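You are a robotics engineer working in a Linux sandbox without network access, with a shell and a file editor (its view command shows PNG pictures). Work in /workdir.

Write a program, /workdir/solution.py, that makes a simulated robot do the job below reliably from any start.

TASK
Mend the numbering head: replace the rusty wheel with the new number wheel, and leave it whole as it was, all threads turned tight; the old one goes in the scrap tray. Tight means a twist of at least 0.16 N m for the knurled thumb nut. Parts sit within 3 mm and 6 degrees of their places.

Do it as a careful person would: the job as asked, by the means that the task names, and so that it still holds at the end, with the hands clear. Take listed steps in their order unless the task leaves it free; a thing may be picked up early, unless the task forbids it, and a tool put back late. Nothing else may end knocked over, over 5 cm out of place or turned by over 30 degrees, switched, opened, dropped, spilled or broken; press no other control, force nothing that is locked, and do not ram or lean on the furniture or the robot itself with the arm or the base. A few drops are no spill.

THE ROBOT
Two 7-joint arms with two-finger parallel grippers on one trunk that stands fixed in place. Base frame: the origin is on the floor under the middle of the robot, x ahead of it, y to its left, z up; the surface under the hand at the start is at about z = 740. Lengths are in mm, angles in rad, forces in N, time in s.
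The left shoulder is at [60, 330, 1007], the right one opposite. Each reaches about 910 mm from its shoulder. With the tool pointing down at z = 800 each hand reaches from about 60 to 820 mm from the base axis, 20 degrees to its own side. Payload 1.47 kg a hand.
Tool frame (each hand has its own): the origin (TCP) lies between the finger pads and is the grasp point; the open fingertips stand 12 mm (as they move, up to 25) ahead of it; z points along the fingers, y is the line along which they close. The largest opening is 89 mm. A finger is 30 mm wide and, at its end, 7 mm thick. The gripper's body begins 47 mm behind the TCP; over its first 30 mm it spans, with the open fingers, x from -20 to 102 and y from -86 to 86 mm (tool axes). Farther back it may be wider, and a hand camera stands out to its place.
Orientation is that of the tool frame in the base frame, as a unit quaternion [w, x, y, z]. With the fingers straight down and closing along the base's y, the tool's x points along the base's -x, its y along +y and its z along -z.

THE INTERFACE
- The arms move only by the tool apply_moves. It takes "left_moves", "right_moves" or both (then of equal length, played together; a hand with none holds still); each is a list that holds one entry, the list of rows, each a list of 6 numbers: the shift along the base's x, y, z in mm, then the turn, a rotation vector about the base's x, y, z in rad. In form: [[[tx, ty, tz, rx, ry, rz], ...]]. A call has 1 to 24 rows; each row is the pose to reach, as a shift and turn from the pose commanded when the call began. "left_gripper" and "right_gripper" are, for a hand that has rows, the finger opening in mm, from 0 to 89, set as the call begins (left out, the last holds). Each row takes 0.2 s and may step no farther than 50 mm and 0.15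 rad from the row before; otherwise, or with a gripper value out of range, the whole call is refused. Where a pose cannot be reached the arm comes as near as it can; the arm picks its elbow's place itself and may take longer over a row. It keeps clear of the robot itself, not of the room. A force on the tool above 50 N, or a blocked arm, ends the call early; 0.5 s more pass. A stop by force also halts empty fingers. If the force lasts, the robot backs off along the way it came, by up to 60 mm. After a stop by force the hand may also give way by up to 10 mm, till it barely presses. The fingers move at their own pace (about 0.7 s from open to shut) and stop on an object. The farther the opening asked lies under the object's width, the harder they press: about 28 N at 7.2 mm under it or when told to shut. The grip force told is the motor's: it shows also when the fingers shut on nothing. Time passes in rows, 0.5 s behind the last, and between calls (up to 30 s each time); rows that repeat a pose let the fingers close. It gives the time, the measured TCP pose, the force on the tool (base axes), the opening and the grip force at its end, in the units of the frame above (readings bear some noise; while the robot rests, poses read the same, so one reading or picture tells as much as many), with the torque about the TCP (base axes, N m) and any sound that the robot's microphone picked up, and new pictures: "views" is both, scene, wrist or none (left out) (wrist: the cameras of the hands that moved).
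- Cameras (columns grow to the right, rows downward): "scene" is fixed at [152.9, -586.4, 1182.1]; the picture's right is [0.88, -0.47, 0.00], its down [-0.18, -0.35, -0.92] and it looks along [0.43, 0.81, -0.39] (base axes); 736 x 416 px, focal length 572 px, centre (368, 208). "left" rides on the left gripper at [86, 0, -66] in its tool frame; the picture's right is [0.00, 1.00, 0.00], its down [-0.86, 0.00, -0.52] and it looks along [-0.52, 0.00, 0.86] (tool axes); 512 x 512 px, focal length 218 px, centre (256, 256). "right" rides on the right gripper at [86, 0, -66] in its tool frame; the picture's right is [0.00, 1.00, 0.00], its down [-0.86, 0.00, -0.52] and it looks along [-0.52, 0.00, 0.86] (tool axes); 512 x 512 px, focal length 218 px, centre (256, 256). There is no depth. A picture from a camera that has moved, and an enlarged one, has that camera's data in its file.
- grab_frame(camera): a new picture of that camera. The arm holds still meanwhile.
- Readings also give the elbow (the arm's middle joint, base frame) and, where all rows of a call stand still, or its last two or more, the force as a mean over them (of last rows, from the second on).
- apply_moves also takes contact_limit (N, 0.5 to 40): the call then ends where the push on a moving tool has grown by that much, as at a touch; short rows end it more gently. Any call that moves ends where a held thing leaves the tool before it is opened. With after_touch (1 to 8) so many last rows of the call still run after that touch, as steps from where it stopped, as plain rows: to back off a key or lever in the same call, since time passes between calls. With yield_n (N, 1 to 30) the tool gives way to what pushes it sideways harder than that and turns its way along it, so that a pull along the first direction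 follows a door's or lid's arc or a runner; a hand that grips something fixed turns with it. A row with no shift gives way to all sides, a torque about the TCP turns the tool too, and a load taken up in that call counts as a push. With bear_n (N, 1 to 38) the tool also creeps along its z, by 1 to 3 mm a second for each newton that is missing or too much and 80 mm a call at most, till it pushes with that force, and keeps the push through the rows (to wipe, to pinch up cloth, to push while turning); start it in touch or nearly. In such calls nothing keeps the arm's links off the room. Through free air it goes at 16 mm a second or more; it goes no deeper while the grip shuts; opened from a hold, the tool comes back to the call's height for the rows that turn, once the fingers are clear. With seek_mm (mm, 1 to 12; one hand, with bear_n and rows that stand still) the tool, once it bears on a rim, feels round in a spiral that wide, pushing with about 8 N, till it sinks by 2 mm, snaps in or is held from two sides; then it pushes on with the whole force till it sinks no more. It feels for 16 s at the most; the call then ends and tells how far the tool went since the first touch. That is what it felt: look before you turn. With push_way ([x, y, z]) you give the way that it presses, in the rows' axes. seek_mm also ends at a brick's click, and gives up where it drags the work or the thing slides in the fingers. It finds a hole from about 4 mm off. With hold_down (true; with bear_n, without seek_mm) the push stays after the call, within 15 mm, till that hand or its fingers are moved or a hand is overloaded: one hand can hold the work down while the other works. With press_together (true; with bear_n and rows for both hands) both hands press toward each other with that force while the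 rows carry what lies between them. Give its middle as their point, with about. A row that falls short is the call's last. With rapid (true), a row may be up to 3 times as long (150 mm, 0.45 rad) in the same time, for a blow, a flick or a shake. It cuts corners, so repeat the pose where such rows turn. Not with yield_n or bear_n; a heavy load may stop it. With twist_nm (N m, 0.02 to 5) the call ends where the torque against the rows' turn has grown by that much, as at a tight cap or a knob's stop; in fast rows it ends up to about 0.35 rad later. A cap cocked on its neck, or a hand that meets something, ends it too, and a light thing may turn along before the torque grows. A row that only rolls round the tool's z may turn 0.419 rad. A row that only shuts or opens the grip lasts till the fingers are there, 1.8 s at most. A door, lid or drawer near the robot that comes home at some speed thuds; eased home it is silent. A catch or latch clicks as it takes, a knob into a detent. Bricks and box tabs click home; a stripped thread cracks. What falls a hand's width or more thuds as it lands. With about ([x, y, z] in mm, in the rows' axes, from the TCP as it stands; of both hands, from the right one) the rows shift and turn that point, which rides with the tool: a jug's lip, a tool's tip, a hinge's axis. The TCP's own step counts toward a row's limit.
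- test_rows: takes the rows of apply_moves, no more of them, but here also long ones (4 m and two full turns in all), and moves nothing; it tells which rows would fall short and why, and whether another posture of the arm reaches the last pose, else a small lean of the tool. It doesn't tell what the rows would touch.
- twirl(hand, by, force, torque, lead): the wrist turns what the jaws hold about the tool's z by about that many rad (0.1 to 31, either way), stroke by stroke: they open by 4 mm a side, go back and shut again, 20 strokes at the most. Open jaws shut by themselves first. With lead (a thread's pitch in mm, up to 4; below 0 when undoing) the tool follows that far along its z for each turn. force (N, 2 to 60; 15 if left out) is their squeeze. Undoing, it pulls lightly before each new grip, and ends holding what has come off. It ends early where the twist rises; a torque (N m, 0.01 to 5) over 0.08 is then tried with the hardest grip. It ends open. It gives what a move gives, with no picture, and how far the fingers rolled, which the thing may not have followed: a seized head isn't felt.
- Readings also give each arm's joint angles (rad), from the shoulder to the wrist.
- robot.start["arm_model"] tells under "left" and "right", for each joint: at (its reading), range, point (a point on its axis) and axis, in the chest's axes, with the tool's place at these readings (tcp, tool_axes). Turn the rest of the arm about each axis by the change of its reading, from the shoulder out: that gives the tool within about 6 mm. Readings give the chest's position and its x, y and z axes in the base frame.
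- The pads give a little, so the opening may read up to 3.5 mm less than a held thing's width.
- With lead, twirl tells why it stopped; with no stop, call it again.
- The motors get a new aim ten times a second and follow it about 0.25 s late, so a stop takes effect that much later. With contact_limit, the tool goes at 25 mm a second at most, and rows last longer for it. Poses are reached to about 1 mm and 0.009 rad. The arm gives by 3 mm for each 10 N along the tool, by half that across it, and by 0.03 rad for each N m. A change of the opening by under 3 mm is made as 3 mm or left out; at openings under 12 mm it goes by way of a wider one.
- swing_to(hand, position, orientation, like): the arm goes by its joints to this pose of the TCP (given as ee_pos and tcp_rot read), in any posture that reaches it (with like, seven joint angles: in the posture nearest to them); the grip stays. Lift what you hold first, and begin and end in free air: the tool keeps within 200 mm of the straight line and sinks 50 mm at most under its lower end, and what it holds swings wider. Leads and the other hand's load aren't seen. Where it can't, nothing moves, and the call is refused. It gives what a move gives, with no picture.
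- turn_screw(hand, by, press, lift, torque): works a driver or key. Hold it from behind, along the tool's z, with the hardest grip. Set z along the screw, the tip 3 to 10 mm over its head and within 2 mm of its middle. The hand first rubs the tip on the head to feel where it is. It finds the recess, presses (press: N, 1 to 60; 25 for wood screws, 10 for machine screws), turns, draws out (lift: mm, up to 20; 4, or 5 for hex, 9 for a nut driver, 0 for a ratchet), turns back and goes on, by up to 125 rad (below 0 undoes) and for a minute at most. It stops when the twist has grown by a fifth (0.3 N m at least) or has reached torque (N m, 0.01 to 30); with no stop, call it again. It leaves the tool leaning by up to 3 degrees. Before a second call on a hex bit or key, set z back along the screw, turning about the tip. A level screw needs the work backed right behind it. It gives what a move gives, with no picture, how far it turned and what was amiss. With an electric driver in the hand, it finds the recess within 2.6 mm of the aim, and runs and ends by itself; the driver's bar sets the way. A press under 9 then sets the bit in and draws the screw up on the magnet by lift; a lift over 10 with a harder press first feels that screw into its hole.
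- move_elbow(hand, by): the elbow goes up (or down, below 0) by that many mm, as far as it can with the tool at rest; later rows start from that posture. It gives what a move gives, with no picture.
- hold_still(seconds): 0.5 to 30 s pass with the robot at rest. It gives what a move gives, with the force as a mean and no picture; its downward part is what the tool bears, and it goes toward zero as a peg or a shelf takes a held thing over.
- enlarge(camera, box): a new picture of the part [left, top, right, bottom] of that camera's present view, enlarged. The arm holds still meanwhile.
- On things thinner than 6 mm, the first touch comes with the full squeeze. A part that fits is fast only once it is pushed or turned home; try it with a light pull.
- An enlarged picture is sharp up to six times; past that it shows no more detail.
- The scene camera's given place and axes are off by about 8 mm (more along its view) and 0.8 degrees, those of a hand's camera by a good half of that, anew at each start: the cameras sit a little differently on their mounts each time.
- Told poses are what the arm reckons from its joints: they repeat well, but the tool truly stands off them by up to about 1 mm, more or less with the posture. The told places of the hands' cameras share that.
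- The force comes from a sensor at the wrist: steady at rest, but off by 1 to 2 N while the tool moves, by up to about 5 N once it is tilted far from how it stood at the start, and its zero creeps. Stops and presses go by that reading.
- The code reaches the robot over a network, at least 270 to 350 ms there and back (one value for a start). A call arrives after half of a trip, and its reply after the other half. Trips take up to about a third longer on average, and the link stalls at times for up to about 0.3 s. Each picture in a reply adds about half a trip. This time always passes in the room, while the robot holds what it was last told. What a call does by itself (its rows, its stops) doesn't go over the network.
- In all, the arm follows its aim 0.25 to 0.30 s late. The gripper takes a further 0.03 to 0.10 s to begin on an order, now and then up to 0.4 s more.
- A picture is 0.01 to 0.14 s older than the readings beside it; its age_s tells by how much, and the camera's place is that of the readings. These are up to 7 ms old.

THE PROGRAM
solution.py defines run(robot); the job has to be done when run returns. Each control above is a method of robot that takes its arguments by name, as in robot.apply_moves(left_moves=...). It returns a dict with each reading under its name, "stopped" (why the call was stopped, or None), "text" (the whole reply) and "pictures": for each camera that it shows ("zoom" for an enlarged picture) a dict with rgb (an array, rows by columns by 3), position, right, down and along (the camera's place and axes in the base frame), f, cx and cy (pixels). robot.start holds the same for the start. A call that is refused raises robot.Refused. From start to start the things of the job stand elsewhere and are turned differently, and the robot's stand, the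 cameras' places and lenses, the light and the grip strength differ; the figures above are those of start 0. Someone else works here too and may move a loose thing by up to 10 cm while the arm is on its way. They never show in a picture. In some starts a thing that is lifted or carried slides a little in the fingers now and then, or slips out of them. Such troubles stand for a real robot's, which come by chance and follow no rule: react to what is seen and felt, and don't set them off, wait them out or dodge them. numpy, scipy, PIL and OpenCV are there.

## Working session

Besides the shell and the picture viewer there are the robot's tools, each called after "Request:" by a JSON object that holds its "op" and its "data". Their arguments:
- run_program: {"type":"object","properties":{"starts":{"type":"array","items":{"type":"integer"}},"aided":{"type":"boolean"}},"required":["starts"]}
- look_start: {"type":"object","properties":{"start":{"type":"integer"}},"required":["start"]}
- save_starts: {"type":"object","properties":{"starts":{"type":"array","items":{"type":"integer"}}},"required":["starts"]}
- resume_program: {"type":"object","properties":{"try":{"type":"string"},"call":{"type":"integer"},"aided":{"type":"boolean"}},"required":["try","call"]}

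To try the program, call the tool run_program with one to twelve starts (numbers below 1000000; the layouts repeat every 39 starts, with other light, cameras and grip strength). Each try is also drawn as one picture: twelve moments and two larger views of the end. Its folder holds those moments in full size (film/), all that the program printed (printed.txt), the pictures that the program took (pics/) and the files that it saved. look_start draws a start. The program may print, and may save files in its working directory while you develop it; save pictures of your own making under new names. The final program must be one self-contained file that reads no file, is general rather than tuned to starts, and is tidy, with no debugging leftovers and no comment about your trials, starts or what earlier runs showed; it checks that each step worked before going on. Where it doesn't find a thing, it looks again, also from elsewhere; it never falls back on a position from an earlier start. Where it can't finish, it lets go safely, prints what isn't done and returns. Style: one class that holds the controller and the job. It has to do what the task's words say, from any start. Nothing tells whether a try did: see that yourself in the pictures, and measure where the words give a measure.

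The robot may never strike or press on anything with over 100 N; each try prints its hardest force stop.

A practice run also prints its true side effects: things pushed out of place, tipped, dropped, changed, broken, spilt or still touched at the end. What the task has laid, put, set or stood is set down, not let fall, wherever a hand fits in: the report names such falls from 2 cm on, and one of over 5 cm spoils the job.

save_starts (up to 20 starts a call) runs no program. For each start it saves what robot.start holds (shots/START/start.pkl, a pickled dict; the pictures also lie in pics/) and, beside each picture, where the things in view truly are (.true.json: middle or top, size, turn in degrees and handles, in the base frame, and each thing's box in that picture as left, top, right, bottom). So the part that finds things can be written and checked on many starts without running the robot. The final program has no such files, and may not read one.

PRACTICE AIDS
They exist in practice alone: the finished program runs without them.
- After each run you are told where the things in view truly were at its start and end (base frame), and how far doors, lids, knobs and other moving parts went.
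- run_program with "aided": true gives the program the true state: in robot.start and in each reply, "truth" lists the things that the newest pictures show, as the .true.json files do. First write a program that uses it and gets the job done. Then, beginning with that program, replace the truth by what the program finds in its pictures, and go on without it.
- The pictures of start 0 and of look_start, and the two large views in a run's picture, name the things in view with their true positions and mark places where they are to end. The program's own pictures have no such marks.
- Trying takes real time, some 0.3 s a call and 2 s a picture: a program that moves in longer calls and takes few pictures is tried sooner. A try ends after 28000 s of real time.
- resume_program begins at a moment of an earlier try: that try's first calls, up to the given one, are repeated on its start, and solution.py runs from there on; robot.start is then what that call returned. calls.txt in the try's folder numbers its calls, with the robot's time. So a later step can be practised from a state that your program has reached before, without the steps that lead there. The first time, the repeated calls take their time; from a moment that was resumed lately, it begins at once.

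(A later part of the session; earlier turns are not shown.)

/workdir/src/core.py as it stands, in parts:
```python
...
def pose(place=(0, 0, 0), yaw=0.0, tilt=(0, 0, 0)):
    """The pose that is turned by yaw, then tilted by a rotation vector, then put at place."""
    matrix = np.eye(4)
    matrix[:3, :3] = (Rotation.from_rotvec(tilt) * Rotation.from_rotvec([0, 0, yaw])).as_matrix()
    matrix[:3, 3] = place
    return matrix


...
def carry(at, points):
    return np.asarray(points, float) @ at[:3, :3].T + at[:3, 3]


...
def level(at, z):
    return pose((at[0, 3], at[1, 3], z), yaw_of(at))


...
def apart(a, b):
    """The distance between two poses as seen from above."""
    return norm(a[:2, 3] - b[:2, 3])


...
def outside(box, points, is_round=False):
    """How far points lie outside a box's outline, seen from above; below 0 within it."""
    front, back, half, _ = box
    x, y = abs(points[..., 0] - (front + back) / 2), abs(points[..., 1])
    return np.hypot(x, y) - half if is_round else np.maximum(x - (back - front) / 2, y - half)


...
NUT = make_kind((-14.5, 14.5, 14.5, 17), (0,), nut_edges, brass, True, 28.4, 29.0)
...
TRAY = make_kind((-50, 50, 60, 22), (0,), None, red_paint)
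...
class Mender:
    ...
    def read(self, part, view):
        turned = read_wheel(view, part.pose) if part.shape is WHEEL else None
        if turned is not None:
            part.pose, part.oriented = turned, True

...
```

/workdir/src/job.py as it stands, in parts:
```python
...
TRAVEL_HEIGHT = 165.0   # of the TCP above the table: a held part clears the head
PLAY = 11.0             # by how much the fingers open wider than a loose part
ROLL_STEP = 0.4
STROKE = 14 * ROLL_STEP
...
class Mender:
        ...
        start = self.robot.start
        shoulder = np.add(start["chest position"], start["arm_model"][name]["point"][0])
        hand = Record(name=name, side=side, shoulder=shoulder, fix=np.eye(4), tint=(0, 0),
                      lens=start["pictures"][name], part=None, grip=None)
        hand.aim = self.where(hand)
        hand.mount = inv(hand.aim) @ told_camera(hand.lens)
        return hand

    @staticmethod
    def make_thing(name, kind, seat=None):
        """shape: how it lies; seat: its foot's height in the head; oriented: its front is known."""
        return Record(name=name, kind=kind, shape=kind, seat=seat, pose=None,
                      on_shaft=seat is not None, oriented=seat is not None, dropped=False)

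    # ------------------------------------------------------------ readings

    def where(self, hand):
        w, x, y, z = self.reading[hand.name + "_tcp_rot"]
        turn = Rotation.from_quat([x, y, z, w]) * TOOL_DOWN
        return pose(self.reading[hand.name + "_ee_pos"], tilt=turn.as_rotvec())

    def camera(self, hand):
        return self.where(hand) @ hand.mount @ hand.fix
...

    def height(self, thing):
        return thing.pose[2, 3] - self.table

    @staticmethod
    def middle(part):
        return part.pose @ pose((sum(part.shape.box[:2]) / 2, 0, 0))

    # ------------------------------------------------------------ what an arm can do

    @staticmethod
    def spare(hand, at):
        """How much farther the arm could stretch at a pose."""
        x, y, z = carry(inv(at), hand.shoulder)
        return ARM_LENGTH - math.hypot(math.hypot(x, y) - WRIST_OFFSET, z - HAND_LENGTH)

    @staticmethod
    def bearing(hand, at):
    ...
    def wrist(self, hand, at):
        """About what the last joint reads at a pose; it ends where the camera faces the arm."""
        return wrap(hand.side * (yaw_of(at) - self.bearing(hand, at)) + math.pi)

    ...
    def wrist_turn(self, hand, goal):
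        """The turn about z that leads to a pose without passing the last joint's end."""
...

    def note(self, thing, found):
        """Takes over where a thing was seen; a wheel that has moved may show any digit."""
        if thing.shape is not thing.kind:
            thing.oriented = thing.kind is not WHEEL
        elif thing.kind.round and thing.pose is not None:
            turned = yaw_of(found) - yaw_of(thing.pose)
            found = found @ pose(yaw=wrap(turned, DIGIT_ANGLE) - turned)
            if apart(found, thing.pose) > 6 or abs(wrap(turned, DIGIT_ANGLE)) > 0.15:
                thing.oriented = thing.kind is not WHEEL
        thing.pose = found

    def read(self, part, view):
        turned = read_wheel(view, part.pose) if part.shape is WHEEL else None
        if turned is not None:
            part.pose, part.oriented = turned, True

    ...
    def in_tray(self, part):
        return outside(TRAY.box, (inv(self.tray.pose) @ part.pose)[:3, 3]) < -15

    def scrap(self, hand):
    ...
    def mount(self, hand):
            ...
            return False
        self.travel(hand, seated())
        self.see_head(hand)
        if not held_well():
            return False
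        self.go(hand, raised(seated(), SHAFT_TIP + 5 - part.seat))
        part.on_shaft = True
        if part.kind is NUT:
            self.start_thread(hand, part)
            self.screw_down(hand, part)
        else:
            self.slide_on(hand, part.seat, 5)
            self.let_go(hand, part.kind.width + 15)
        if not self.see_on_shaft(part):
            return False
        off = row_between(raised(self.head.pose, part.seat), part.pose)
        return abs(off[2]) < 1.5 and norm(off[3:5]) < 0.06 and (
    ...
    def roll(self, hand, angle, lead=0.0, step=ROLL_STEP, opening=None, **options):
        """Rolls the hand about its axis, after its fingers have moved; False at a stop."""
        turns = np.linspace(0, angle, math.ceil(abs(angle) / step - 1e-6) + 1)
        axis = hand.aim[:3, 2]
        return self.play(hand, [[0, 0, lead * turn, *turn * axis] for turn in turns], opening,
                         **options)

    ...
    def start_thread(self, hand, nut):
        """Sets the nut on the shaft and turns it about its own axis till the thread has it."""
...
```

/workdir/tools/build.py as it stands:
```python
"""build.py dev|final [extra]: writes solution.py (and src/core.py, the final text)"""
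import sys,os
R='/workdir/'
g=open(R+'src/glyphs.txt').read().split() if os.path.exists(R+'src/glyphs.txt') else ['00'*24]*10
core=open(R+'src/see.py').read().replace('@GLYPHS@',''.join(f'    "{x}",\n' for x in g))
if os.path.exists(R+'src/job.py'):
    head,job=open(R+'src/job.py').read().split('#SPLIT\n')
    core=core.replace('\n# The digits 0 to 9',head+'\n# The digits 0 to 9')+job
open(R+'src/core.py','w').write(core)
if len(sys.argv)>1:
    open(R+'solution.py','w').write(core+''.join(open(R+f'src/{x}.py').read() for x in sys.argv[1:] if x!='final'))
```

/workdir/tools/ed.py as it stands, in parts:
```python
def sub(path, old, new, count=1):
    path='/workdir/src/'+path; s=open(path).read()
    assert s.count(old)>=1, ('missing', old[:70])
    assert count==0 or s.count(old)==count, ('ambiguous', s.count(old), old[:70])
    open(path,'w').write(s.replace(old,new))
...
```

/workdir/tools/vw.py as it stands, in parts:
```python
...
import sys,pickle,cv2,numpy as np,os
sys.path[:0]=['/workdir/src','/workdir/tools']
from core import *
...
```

```bash
cd /workdir && sed -n 900,1200p src/job.py; cat src/dev.py; cat src/exp2.py; cat tools/keep.sh tools/lg.sh tools/ed.py
```

```text
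            return False
        off = row_between(raised(self.head.pose, part.seat), part.pose)
        return abs(off[2]) < 1.5 and norm(off[3:5]) < 0.06 and (
            part.kind is NUT or abs(off[5]) < 0.055)

    # ------------------------------------------------------------ the nut

    def stroke_start(self, hand, foot, way):
        """The pose that grips the nut with room for a stroke; way is 1 to undo, -1 to tighten."""
        return self.with_wrist(hand, raised(self.head.pose, foot + NUT.grip_height),
                               -way * hand.side * STROKE / 2)

    def roll(self, hand, angle, lead=0.0, step=ROLL_STEP, opening=None, **options):
        """Rolls the hand about its axis, after its fingers have moved; False at a stop."""
        turns = np.linspace(0, angle, math.ceil(abs(angle) / step - 1e-6) + 1)
        axis = hand.aim[:3, 2]
        return self.play(hand, [[0, 0, lead * turn, *turn * axis] for turn in turns], opening,
                         **options)

    def wind_back(self, hand, nut, way):
        """Lets the nut go and turns back for the next stroke."""
        hand.part = None
        start = self.stroke_start(hand, self.height(nut), way)
        self.roll(hand, self.wrist_turn(hand, start), opening=NUT.width + 11)
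        if norm(row_between(hand.aim, start) * [1, 1, 1, 60, 60, 10]) > 0.7:
            self.go(hand, start)

    def is_loose(self, hand):
        """Pulls lightly at the gripped nut: True if it comes along."""
        rest = at_height(hand.aim, self.where(hand)[2, 3])
        self.play(hand, [row_between(hand.aim, raised(rest, 2.8))] * 2)
        if self.where(hand)[2, 3] > rest[2, 3] + 1.3:
            return True
        self.go(hand, rest)
        return False

    def unscrew(self, hand, nut):
        """Turns the nut, stroke by stroke, till it is off its thread, and keeps hold of it."""
        start = self.stroke_start(hand, self.height(nut), 1)
        self.travel(hand, start, NUT.width + 15)
        self.grip(hand, nut, start)
        for stroke in range(16):
            self.roll(hand, STROKE, THREAD_LEAD)
            if self.is_loose(hand):
                self.thread = self.thread or stroke * STROKE
                return
            self.wind_back(hand, nut, 1)
            self.wait(hand, 0)
            self.hold(hand, nut)
        raise RuntimeError("the nut doesn't come off")

    def start_thread(self, hand, nut):
        """Sets the nut on the shaft and turns it about its own axis till the thread has it."""
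        self.slide_on(hand, SHAFT_TIP - 5, 2.5)
        for press in (1.2, 0):
            moves = [pose((THREAD_LEAD * turn - press) * UP, turn)
                     for turn in np.linspace(0, -STROKE / 2, 21)]
            if not self.move_part(hand, moves, twist_nm=0.14):
                self.let_go(hand, NUT.width + 15)
                raise InterruptedError("the nut binds at the start of its thread")
        if self.is_loose(hand):
            self.draw_off(hand)
            raise InterruptedError("the nut hasn't found its thread")

    def screw_down(self, hand, nut):
        """Runs the nut down its thread, slowly toward the end, and tightens it."""
        quick = 0.88 * self.thread - STROKE
        for _ in range(16):
            nut.pose = at_height(nut.pose, self.table + max(self.height(nut), nut.seat))
            self.wind_back(hand, nut, -1)
            self.wait(hand, 0)
            self.hold(hand, nut)
            left, free = STROKE, True
            while free and left > 0.1:
                angle, step = (min(left, quick), ROLL_STEP) if quick > 1 else (min(left, 1.38), 0.06)
                free = self.roll(hand, -angle, THREAD_LEAD, step, twist_nm=0.1)
                left, quick = left - angle, quick - angle
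            if not free and self.tighten(hand, nut):
                return
        raise RuntimeError("the nut doesn't get tight")

    def tighten(self, hand, nut):
        """Grips the nut anew and twists it in small steps; True if it stood the twist."""
        hand.part = None
        self.roll(hand, 0.8 * (self.wrist(hand, hand.aim) * hand.side < 1.5), opening=NUT.width + 11)
        self.wait(hand, rows=4)
        idle, most = self.twist(hand), 0.0
        self.wait(hand, 0)
        self.hold(hand, nut)
        for _ in range(22):
            self.play(hand, [[0, 0, 0, 0, 0, -0.035]] * 4)
            most = max(most, self.twist(hand) - idle)
            if most >= TWIST_AIM:
                break
        self.let_go(hand, NUT.width + 15)
        return most >= TWIST_TIGHT

    # ------------------------------------------------------------ the job

    def bring(self, part, deliver):
        """Takes a part and delivers it, again and again till that has worked."""
        trouble = f"the {part.name} doesn't end up in its place"
        for _ in range(16):
            try:
                wanted = self.tray_pose(part, self.hands)[0] if part.kind is RUSTY else self.worker
                hand = next((hand for hand in self.hands if hand.part is part), None)
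                if hand is None:
                    self.find(part, wanted)
                    if part.kind is RUSTY and self.in_tray(part):
                        return
                    hand = self.take_off(part) if part.on_shaft else self.pick_up(part, wanted)
                if part.shape.quarters and part.kind is not RUSTY:
                    self.stand_up(hand)
                elif deliver(hand):
                    return
            except InterruptedError as setback:
                trouble = str(setback)
        raise RuntimeError(trouble)

    def mend(self):
        self.survey()
        self.calibrate()
        self.feel_height()
        *above, rusty = self.list_parts()
        stages = ([(part, self.park) for part in above], [(rusty, self.scrap)],
                  [(self.new, self.mount)], [(part, self.mount) for part in reversed(above)])
        for stage in stages:
            for part, deliver in stage:
                self.bring(part, deliver)
            self.to_do.pop(0)

    def withdraw(self, hand):
        """Leaves what the hand holds on the shaft or on the table, and goes aside."""
        if hand.part and hand.part.on_shaft:
            self.let_go(hand, hand.part.kind.width + 15)
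        elif hand.part:
            self.park(hand)
        self.rest(hand)

    def run(self):
        troubles = (RuntimeError, InterruptedError, self.robot.Refused)
        try:
            self.mend()
            print("The head is mended and its nut is tight; the rusty wheel is in the scrap tray.")
        except troubles as trouble:
            print(f"Stopped: {trouble}. Not done: {'; '.join(self.to_do)}.")
        for hand in self.hands * 2:
            try:
                self.withdraw(hand)
            except troubles as trouble:
                print(f"While the {hand.name} hand was being cleared: {trouble}.")


def run(robot):
    Mender(robot).run()


# ================= dev hooks =================
import time as _time, pickle as _pickle, os as _os, sys as _sys, traceback as _tb
_T0=_time.time(); _D=Record(log=None,n=0,me=None,Q=[],calls=0,faces=[],views=[],events=[])
np.set_printoptions(suppress=True,linewidth=250,precision=1)
def _sh(T):
    if T is None: return 'None'
    t=np.degrees(tilt_of(T)); return '[%.1f %.1f %.1f y%.1f t%.1f,%.1f]'%(*T[:3,3],math.degrees(yaw_of(T)),t[0],t[1])
def _log(*a): print(*a,file=_D.log)
def _stack():
    return '>'.join(f.name for f in _tb.extract_stack() if hasattr(Mender,f.name) and f.name not in('run','mend','bring','play','go','look','travel','take'))
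_agree0,_best0,_read0=agreement,best_fit,read_wheel
for _k in ('WHEEL','RUSTY','NUT'): globals()[_k+'2'],globals()[_k+'1']=globals()[_k].fallen
def agreement(*a):
    r=_agree0(*a); _D.Q.append(r); return r
def best_fit(view,kind,guesses,slack,enough=.6):
    _D.Q=[]; r=_best0(view,kind,guesses,slack,enough); name=[k for k,v in globals().items() if v is kind][0]
    _log(f'    FIT p{view.n} {name} q{max(_D.Q):.2f} n{len(_D.Q)} {_sh(r)}'); _D.views[view.n]['fits'].append((name,guesses,slack,r,max(_D.Q))); return r
def read_wheel(view,wheel):
    r=_read0(view,wheel); _log('    READ',None if r is None else round(yaw_of(inv(wheel)@r)/DIGIT_ANGLE),_sh(r)); _D.views[view.n]['read']=(wheel,r); return r
class _Spy:
    def __init__(s,r): s.r=r; s.start=r.start; s.Refused=r.Refused; s.last=None
    def __getattr__(s,k):
        def f(**kw):
            _D.calls+=1; s.last=getattr(s.r,k)(**kw); return s.last
        return f
class Dev(Mender):
    def play(s,hand,rows,opening=None,**o):
        try: return super().play(hand,rows,opening,**o)
        except InterruptedError as e: _log('  !!',e); raise
        finally:
            r=s.reading; n=hand.name; st=r['stopped'] or ''
            ex=[l[:110] for l in r['text'].split('\n') if not l.startswith(('clock','left_','right_','chest','left j','right j','stopped','truth'))]
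            if 'views' in o: ex=[t['yaw'] for t in r.get('truth',[]) if 'nut' in t['name']]
            st='CONTACT' if "row's line" in st else st[8:120]
            _log(f"{_D.calls} {r['clock']:.0f}s {n[0]} {_stack()} {_sh(s.where(hand))} aim{row_between(s.where(hand),hand.aim)[:3]} F{s.force(hand)} M{s.twist(hand)} o{s.opening(hand)} j{r[n+'_joint angles'][2]:.1f},{r[n+'_joint angles'][6]:.2f}",st,*ex)
    def look(s,hand,point=None,radius=None):
        v=super().look(hand,point,radius); v.n=len(_D.views); tr=s.robot.last.get('truth')
        cv2.imwrite(f'v{v.n:03d}.jpg',v.rgb[...,::-1].astype(np.uint8),[cv2.IMWRITE_JPEG_QUALITY,96,cv2.IMWRITE_JPEG_SAMPLING_FACTOR,cv2.IMWRITE_JPEG_SAMPLING_FACTOR_444])
        _D.views.append(dict(jpg=open(f'v{v.n:03d}.jpg','rb').read(),camera=v.camera,tint=v.tint,f=v.f,centre=v.centre,truth=tr,fits=[],stack=_stack(),hand=s.where(hand))); _os.remove(f'v{v.n:03d}.jpg')
        near=[(t['name'][:9],t['centre'],t['yaw'],t['tilt']) for t in tr or [] if point is not None and 'centre' in t and 'head' not in _stack() and norm(np.array(t['centre'])-point)<14]
        _log(f'{_D.calls}   LOOK p{v.n} {hand.name[0]} {_stack()}',*near); return v
    def find(s,part,wanted):
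        _log('== FIND',part.name,'real %.0f'%(_time.time()-_T0)); s.dump(); return s.wrap('find',part,wanted)
    def take_off(s,*a): return s.wrap('take_off',*a)
    def pick_up(s,*a): return s.wrap('pick_up',*a)
    def best_pose(s,part,c,**k):
        r=super().best_pose(part,c,**k); _log('    BEST',r[0].name[0],_sh(r[1]),'%.1f'%r[2]); return r
    def event(s,e):
        if not getattr(e,'told',0): _log('== SETBACK',e); _D.events.append(f"{s.reading['clock']:.0f}s {e}")
        if isinstance(e,Exception): e.told=1
    def wrap(s,name,*a):
        try: r=getattr(super(),name)(*a); _log('==',name,getattr(r,'name',r)); return r
        except InterruptedError as e: s.event(e); raise
    def swing(s,h,g): super().swing(h,g); _log('== SWING',h.name,s.reading['clock'],s.reading[h.name+'_joint angles'],s.reading['stopped'])
    def park(s,*a): return s.wrap('park',*a)
    def stand_up(s,h): s.event(f'UP{h.part.shape.quarters}'); return s.wrap('stand_up',h)
    def scrap(s,*a): return s.wrap('scrap',*a)
    def mount(s,*a): return s.wrap('mount',*a)
    def reconcile(s,shots):
        r=super().reconcile(shots); _log('== CAL',r,len(shots),s.worker.name,[_sh(h.fix) for h in s.hands],_sh(s.head.pose)); return r
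    def feel_height(s): super().feel_height(); _log('== TABLE %.2f'%s.table)
    def dump(s): _pickle.dump(dict(views=_D.views,bare=s.bare),open('views.pkl','wb'))
def run(robot):
    _D.log=open('log.txt','w',buffering=1); m=Dev(_Spy(robot))
    try: m.run()
    except BaseException: _log(_tb.format_exc()); raise
    finally:
        m.dump(); _log('real %.0f'%(_time.time()-_T0))
        if _D.events: print('; '.join(e.replace('the ','').replace(' from fingers','').replace('hand met something on its way to','MET').replace('is no longer where it was seen','GONE')[:34] for e in _D.events)[:260])

class Exp(Dev):
    """drops held parts at random"""
    def __init__(s,r):
        super().__init__(r); s.rng=np.random.default_rng(int(abs(r.start['left_ee_pos'][0]*1000+r.start['pictures']['left']['rgb'].sum()))); s.drops=0; s.per={}
    def cross(s,hand,goal,opening=None):
        part=hand.part
        if part and s.drops<5 and s.per.get(part.name,0)<2 and 'withdraw' not in _stack() and 'stand_up' not in _stack() and s.rng.random()<0.45:
            s.drops+=1; s.per[part.name]=s.per.get(part.name,0)+1; s.rise(hand)
            a,b=hand.aim,s.within_reach(hand,at_height(goal,hand.aim[2,3])); u=s.rng.random(); t=s.rng.uniform(-.6,.6,2)
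            da,db=apart(a,s.head.pose),apart(b,s.head.pose)
            if min(da,db)<30 and s.rng.random()<0.6:
                u=s.rng.uniform(3,50)/max(apart(a,b),50); u=u if da<db else 1-u; t*=0.15
            at=pose(a[:3,3]+u*(b[:3,3]-a[:3,3]),yaw_of(a))
            if apart(at,s.head.pose)<170: t*=0.4
            s.go(hand,at); s.go(hand,pose(at[:3,3],yaw_of(a),(*t,0)))
            hand.part=None; part.dropped=True; s.wait(hand,part.kind.width+15); part.on_shaft=apart(part.pose,s.head.pose)<40; s.go(hand,at)
            tr=s.robot.grab_frame(camera='scene').get('truth',[])
            _log('== DROP',part.name,'%.0f'%apart(at,s.head.pose),[(t['name'][:5],t['centre'],t['tilt']) for t in tr if 'centre' in t and t['name'][:3]==part.name.replace('thumb','knurl')[:3] and (t['centre'][2]<775 or t['tilt']>3 or norm(t['centre'][:2]-s.head.pose[:2,3])>17)])
            raise InterruptedError('D-'+part.name[:3])
        return super().cross(hand,goal,opening)
Dev=Exp
#!/bin/bash
# keep.sh 009 : copy logs and views of a try
for d in /workdir/runs/$1_start*; do s=${d##*start}; mkdir -p /workdir/data/r/$1_$s; cp $d/log.txt $d/views.pkl /workdir/data/r/$1_$s/ 2>/dev/null; done
#!/bin/bash
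# lg.sh file from to : compact log lines
sed -n "$2,$3p" $1 | sed -E "s/\('numbering'.*//; s/(park|mount|scrap|feel_height)>\1/\1/; s/ +/ /g; s/\[ /[/g; s/ \]/]/g" | cut -c1-${4:-200}
def sub(path, old, new, count=1):
    path='/workdir/src/'+path; s=open(path).read()
    assert s.count(old)>=1, ('missing', old[:70])
    assert count==0 or s.count(old)==count, ('ambiguous', s.count(old), old[:70])
    open(path,'w').write(s.replace(old,new))
def between(path, start, end, new):
    path='/workdir/src/'+path; s=open(path).read()
    assert s.count(start)==1, ('start', s.count(start), start)
    a=s.index(start); b=s.index(end,a+1)
    open(path,'w').write(s[:a]+new+s[b:])
```

```bash
cd /workdir && cp -r src src_v2 && awk 'length>100{print FILENAME": "FNR": "length": "$0}' src/see.py src/job.py; cat > tools/lint.py <<'E'
import ast,re,sys,collections
s=open('/workdir/src/core.py').read(); t=ast.parse(s)
names=collections.Counter(n.id for n in ast.walk(t) if isinstance(n,ast.Name) and isinstance(n.ctx,ast.Load))
attrs=collections.Counter(n.attr for n in ast.walk(t) if isinstance(n,ast.Attribute) and isinstance(n.ctx,ast.Load))
for n in t.body:
    if isinstance(n,ast.FunctionDef) and not names[n.name]: print('unused fn',n.name)
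    if isinstance(n,ast.Assign):
        for x in ast.walk(n):
            if isinstance(x,ast.Name) and isinstance(x.ctx,ast.Store) and not names[x.id]: print('unused global',x.id)
    if isinstance(n,ast.ClassDef):
        for m in n.body:
            if isinstance(m,ast.FunctionDef) and not attrs[m.name]: print('unused method',m.name)
for f in ast.walk(t):
    if isinstance(f,ast.FunctionDef):
        st={n.id for n in ast.walk(f) if isinstance(n,ast.Name) and isinstance(n.ctx,ast.Store)}|{a.arg for a in f.args.args}
        ld={n.id for n in ast.walk(f) if isinstance(n,ast.Name) and isinstance(n.ctx,ast.Load)}
        if st-ld-{'_'}: print(f.name,'unused',st-ld-{'_'})
import builtins
defined={n.id for n in ast.walk(t) if isinstance(n,ast.Name) and isinstance(n.ctx,ast.Store)}|{n.name for n in ast.walk(t) if isinstance(n,(ast.FunctionDef,ast.ClassDef))}|{n.arg for n in ast.walk(t) if isinstance(n,ast.arg)}|{(a.asname or a.name) for n in ast.walk(t) if isinstance(n,(ast.Import,ast.ImportFrom)) for a in n.names}|{n.name for n in ast.walk(t) if isinstance(n,ast.ExceptHandler)}
print('undefined',[n for n in names if n not in defined and not hasattr(builtins,n)])
for i,l in enumerate(s.split('\n'),1):
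    if len(l)>100: print('long',i,len(l),l.strip()[:60])
E
python3 tools/lint.py
```

```text
src/job.py: 281: 101:             if thing.pose is not None and outside(thing.kind.box, (inv(thing.pose) @ at)[:3, 3]) < 0:
src/job.py: 316: 101:             rough += [at for at in seen[:5] if all(apart(at, known) > 25 for known in twins + rough)]
src/job.py: 375: 101:         part.on_shaft = found is not None and found[2, 3] > seat[2, 3] - 4 and apart(found, seat) < 6
src/job.py: 584: 101:         places = [level(pose(hand.shoulder, bearing), self.table) @ pose((far, 0, 0), math.pi + turn)
src/job.py: 854: 102:             way = carry(pose(yaw=2 * math.tau * share), [min(1, 4 * math.sin(math.pi * share)), 0, 0])
src/job.py: 974: 101:                 angle, step = (min(left, quick), ROLL_STEP) if quick > 1 else (min(left, 1.38), 0.06)
src/job.py: 984: 101:         self.roll(hand, 0.8 * (self.wrist(hand, hand.aim) * hand.side < 1.5), opening=NUT.width + 11)
unused method __init__
unused fn run
wheel_edges unused {'eye'}
nut_edges unused {'eye'}
note unused {'self'}
read unused {'self'}
start_thread unused {'nut'}
undefined []
long 755 101 if thing.pose is not None and outside(thing.kind.box, (inv(t
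long 790 101 rough += [at for at in seen[:5] if all(apart(at, known) > 25
long 849 101 part.on_shaft = found is not None and found[2, 3] > seat[2, 
long 1058 101 places = [level(pose(hand.shoulder, bearing), self.table) @ 
long 1328 102 way = carry(pose(yaw=2 * math.tau * share), [min(1, 4 * math
long 1448 101 angle, step = (min(left, quick), ROLL_STEP) if quick > 1 els
long 1458 101 self.roll(hand, 0.8 * (self.wrist(hand, hand.aim) * hand.sid
```

```bash
cd /workdir && cat > /tmp/e.py <<'E'
import sys; sys.path.insert(0,'/workdir/tools')
from ed import *
sub('job.py','''            if thing.pose is not None and outside(thing.kind.box, (inv(thing.pose) @ at)[:3, 3]) < 0:
''','''            if thing.pose is not None and self.depth_in(thing, at) > 0:
''')
sub('job.py','''    # ------------------------------------------------------------ what an arm can do
''','''    @staticmethod
    def depth_in(thing, at):
        """How far a place lies within a thing's outline, seen from above."""
        return -outside(thing.kind.box, (inv(thing.pose) @ at)[:3, 3])

    # ------------------------------------------------------------ what an arm can do
''')
sub('job.py','''        return outside(TRAY.box, (inv(self.tray.pose) @ part.pose)[:3, 3]) < -15
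''','''        return self.depth_in(self.tray, part.pose) > 15
''')
sub('job.py','''            rough += [at for at in seen[:5] if all(apart(at, known) > 25 for known in twins + rough)]
''','''            rough += [at for at in seen[:5]
                      if all(apart(at, known) > 25 for known in twins + rough)]
''')
sub('job.py','''        part.on_shaft = found is not None and found[2, 3] > seat[2, 3] - 4 and apart(found, seat) < 6
''','''        part.on_shaft = (found is not None and found[2, 3] > seat[2, 3] - 4
                         and apart(found, seat) < 6)
''')
sub('job.py','''        places = [level(pose(hand.shoulder, bearing), self.table) @ pose((far, 0, 0), math.pi + turn)
''','''        foot = level(pose(hand.shoulder), self.table)
        places = [foot @ pose(yaw=bearing) @ pose((far, 0, 0), math.pi + turn)
''')
sub('job.py','''            way = carry(pose(yaw=2 * math.tau * share), [min(1, 4 * math.sin(math.pi * share)), 0, 0])
''','''            swell = min(1, 4 * math.sin(math.pi * share))
            way = carry(pose(yaw=2 * math.tau * share), [swell, 0, 0])
''')
sub('job.py','''                angle, step = (min(left, quick), ROLL_STEP) if quick > 1 else (min(left, 1.38), 0.06)
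                free''','''                most, step = (quick, ROLL_STEP) if quick > 1 else (1.38, 0.06)
                angle = min(left, most)
                free''')
sub('job.py','''        self.roll(hand, 0.8 * (self.wrist(hand, hand.aim) * hand.side < 1.5), opening=NUT.width + 11)
''','''        back = 0.8 if hand.side * self.wrist(hand, hand.aim) < 1.5 else 0
        self.roll(hand, back, opening=NUT.width + PLAY)
''')
sub('job.py','''self.wrist_turn(hand, start), opening=NUT.width + 11)''','''self.wrist_turn(hand, start), opening=NUT.width + PLAY)''')
sub('job.py','''def start_thread(self, hand, nut):''','''def start_thread(self, hand):''')
sub('job.py','''self.start_thread(hand, part)''','''self.start_thread(hand)''')
sub('job.py','''    def note(self, thing, found):''','''    @staticmethod
    def note(thing, found):''')
sub('job.py','''    def read(self, part, view):''','''    @staticmethod
    def read(part, view):''')
sub('job.py','''PLAY = 11.0             # by how much the fingers open wider than a loose part
''','''PLAY = 11.0             # by how much the fingers open wider than a part
WIDE_PLAY = 15.0        # the same where they have to pass the rest of the stack
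''')
sub('job.py','''.width + 15''','''.width + WIDE_PLAY''',0)
E
python3 /tmp/e.py && python3 tools/build.py dev && python3 tools/lint.py
```

```text
unused method __init__
unused fn run
wheel_edges unused {'eye'}
nut_edges unused {'eye'}
undefined []
```

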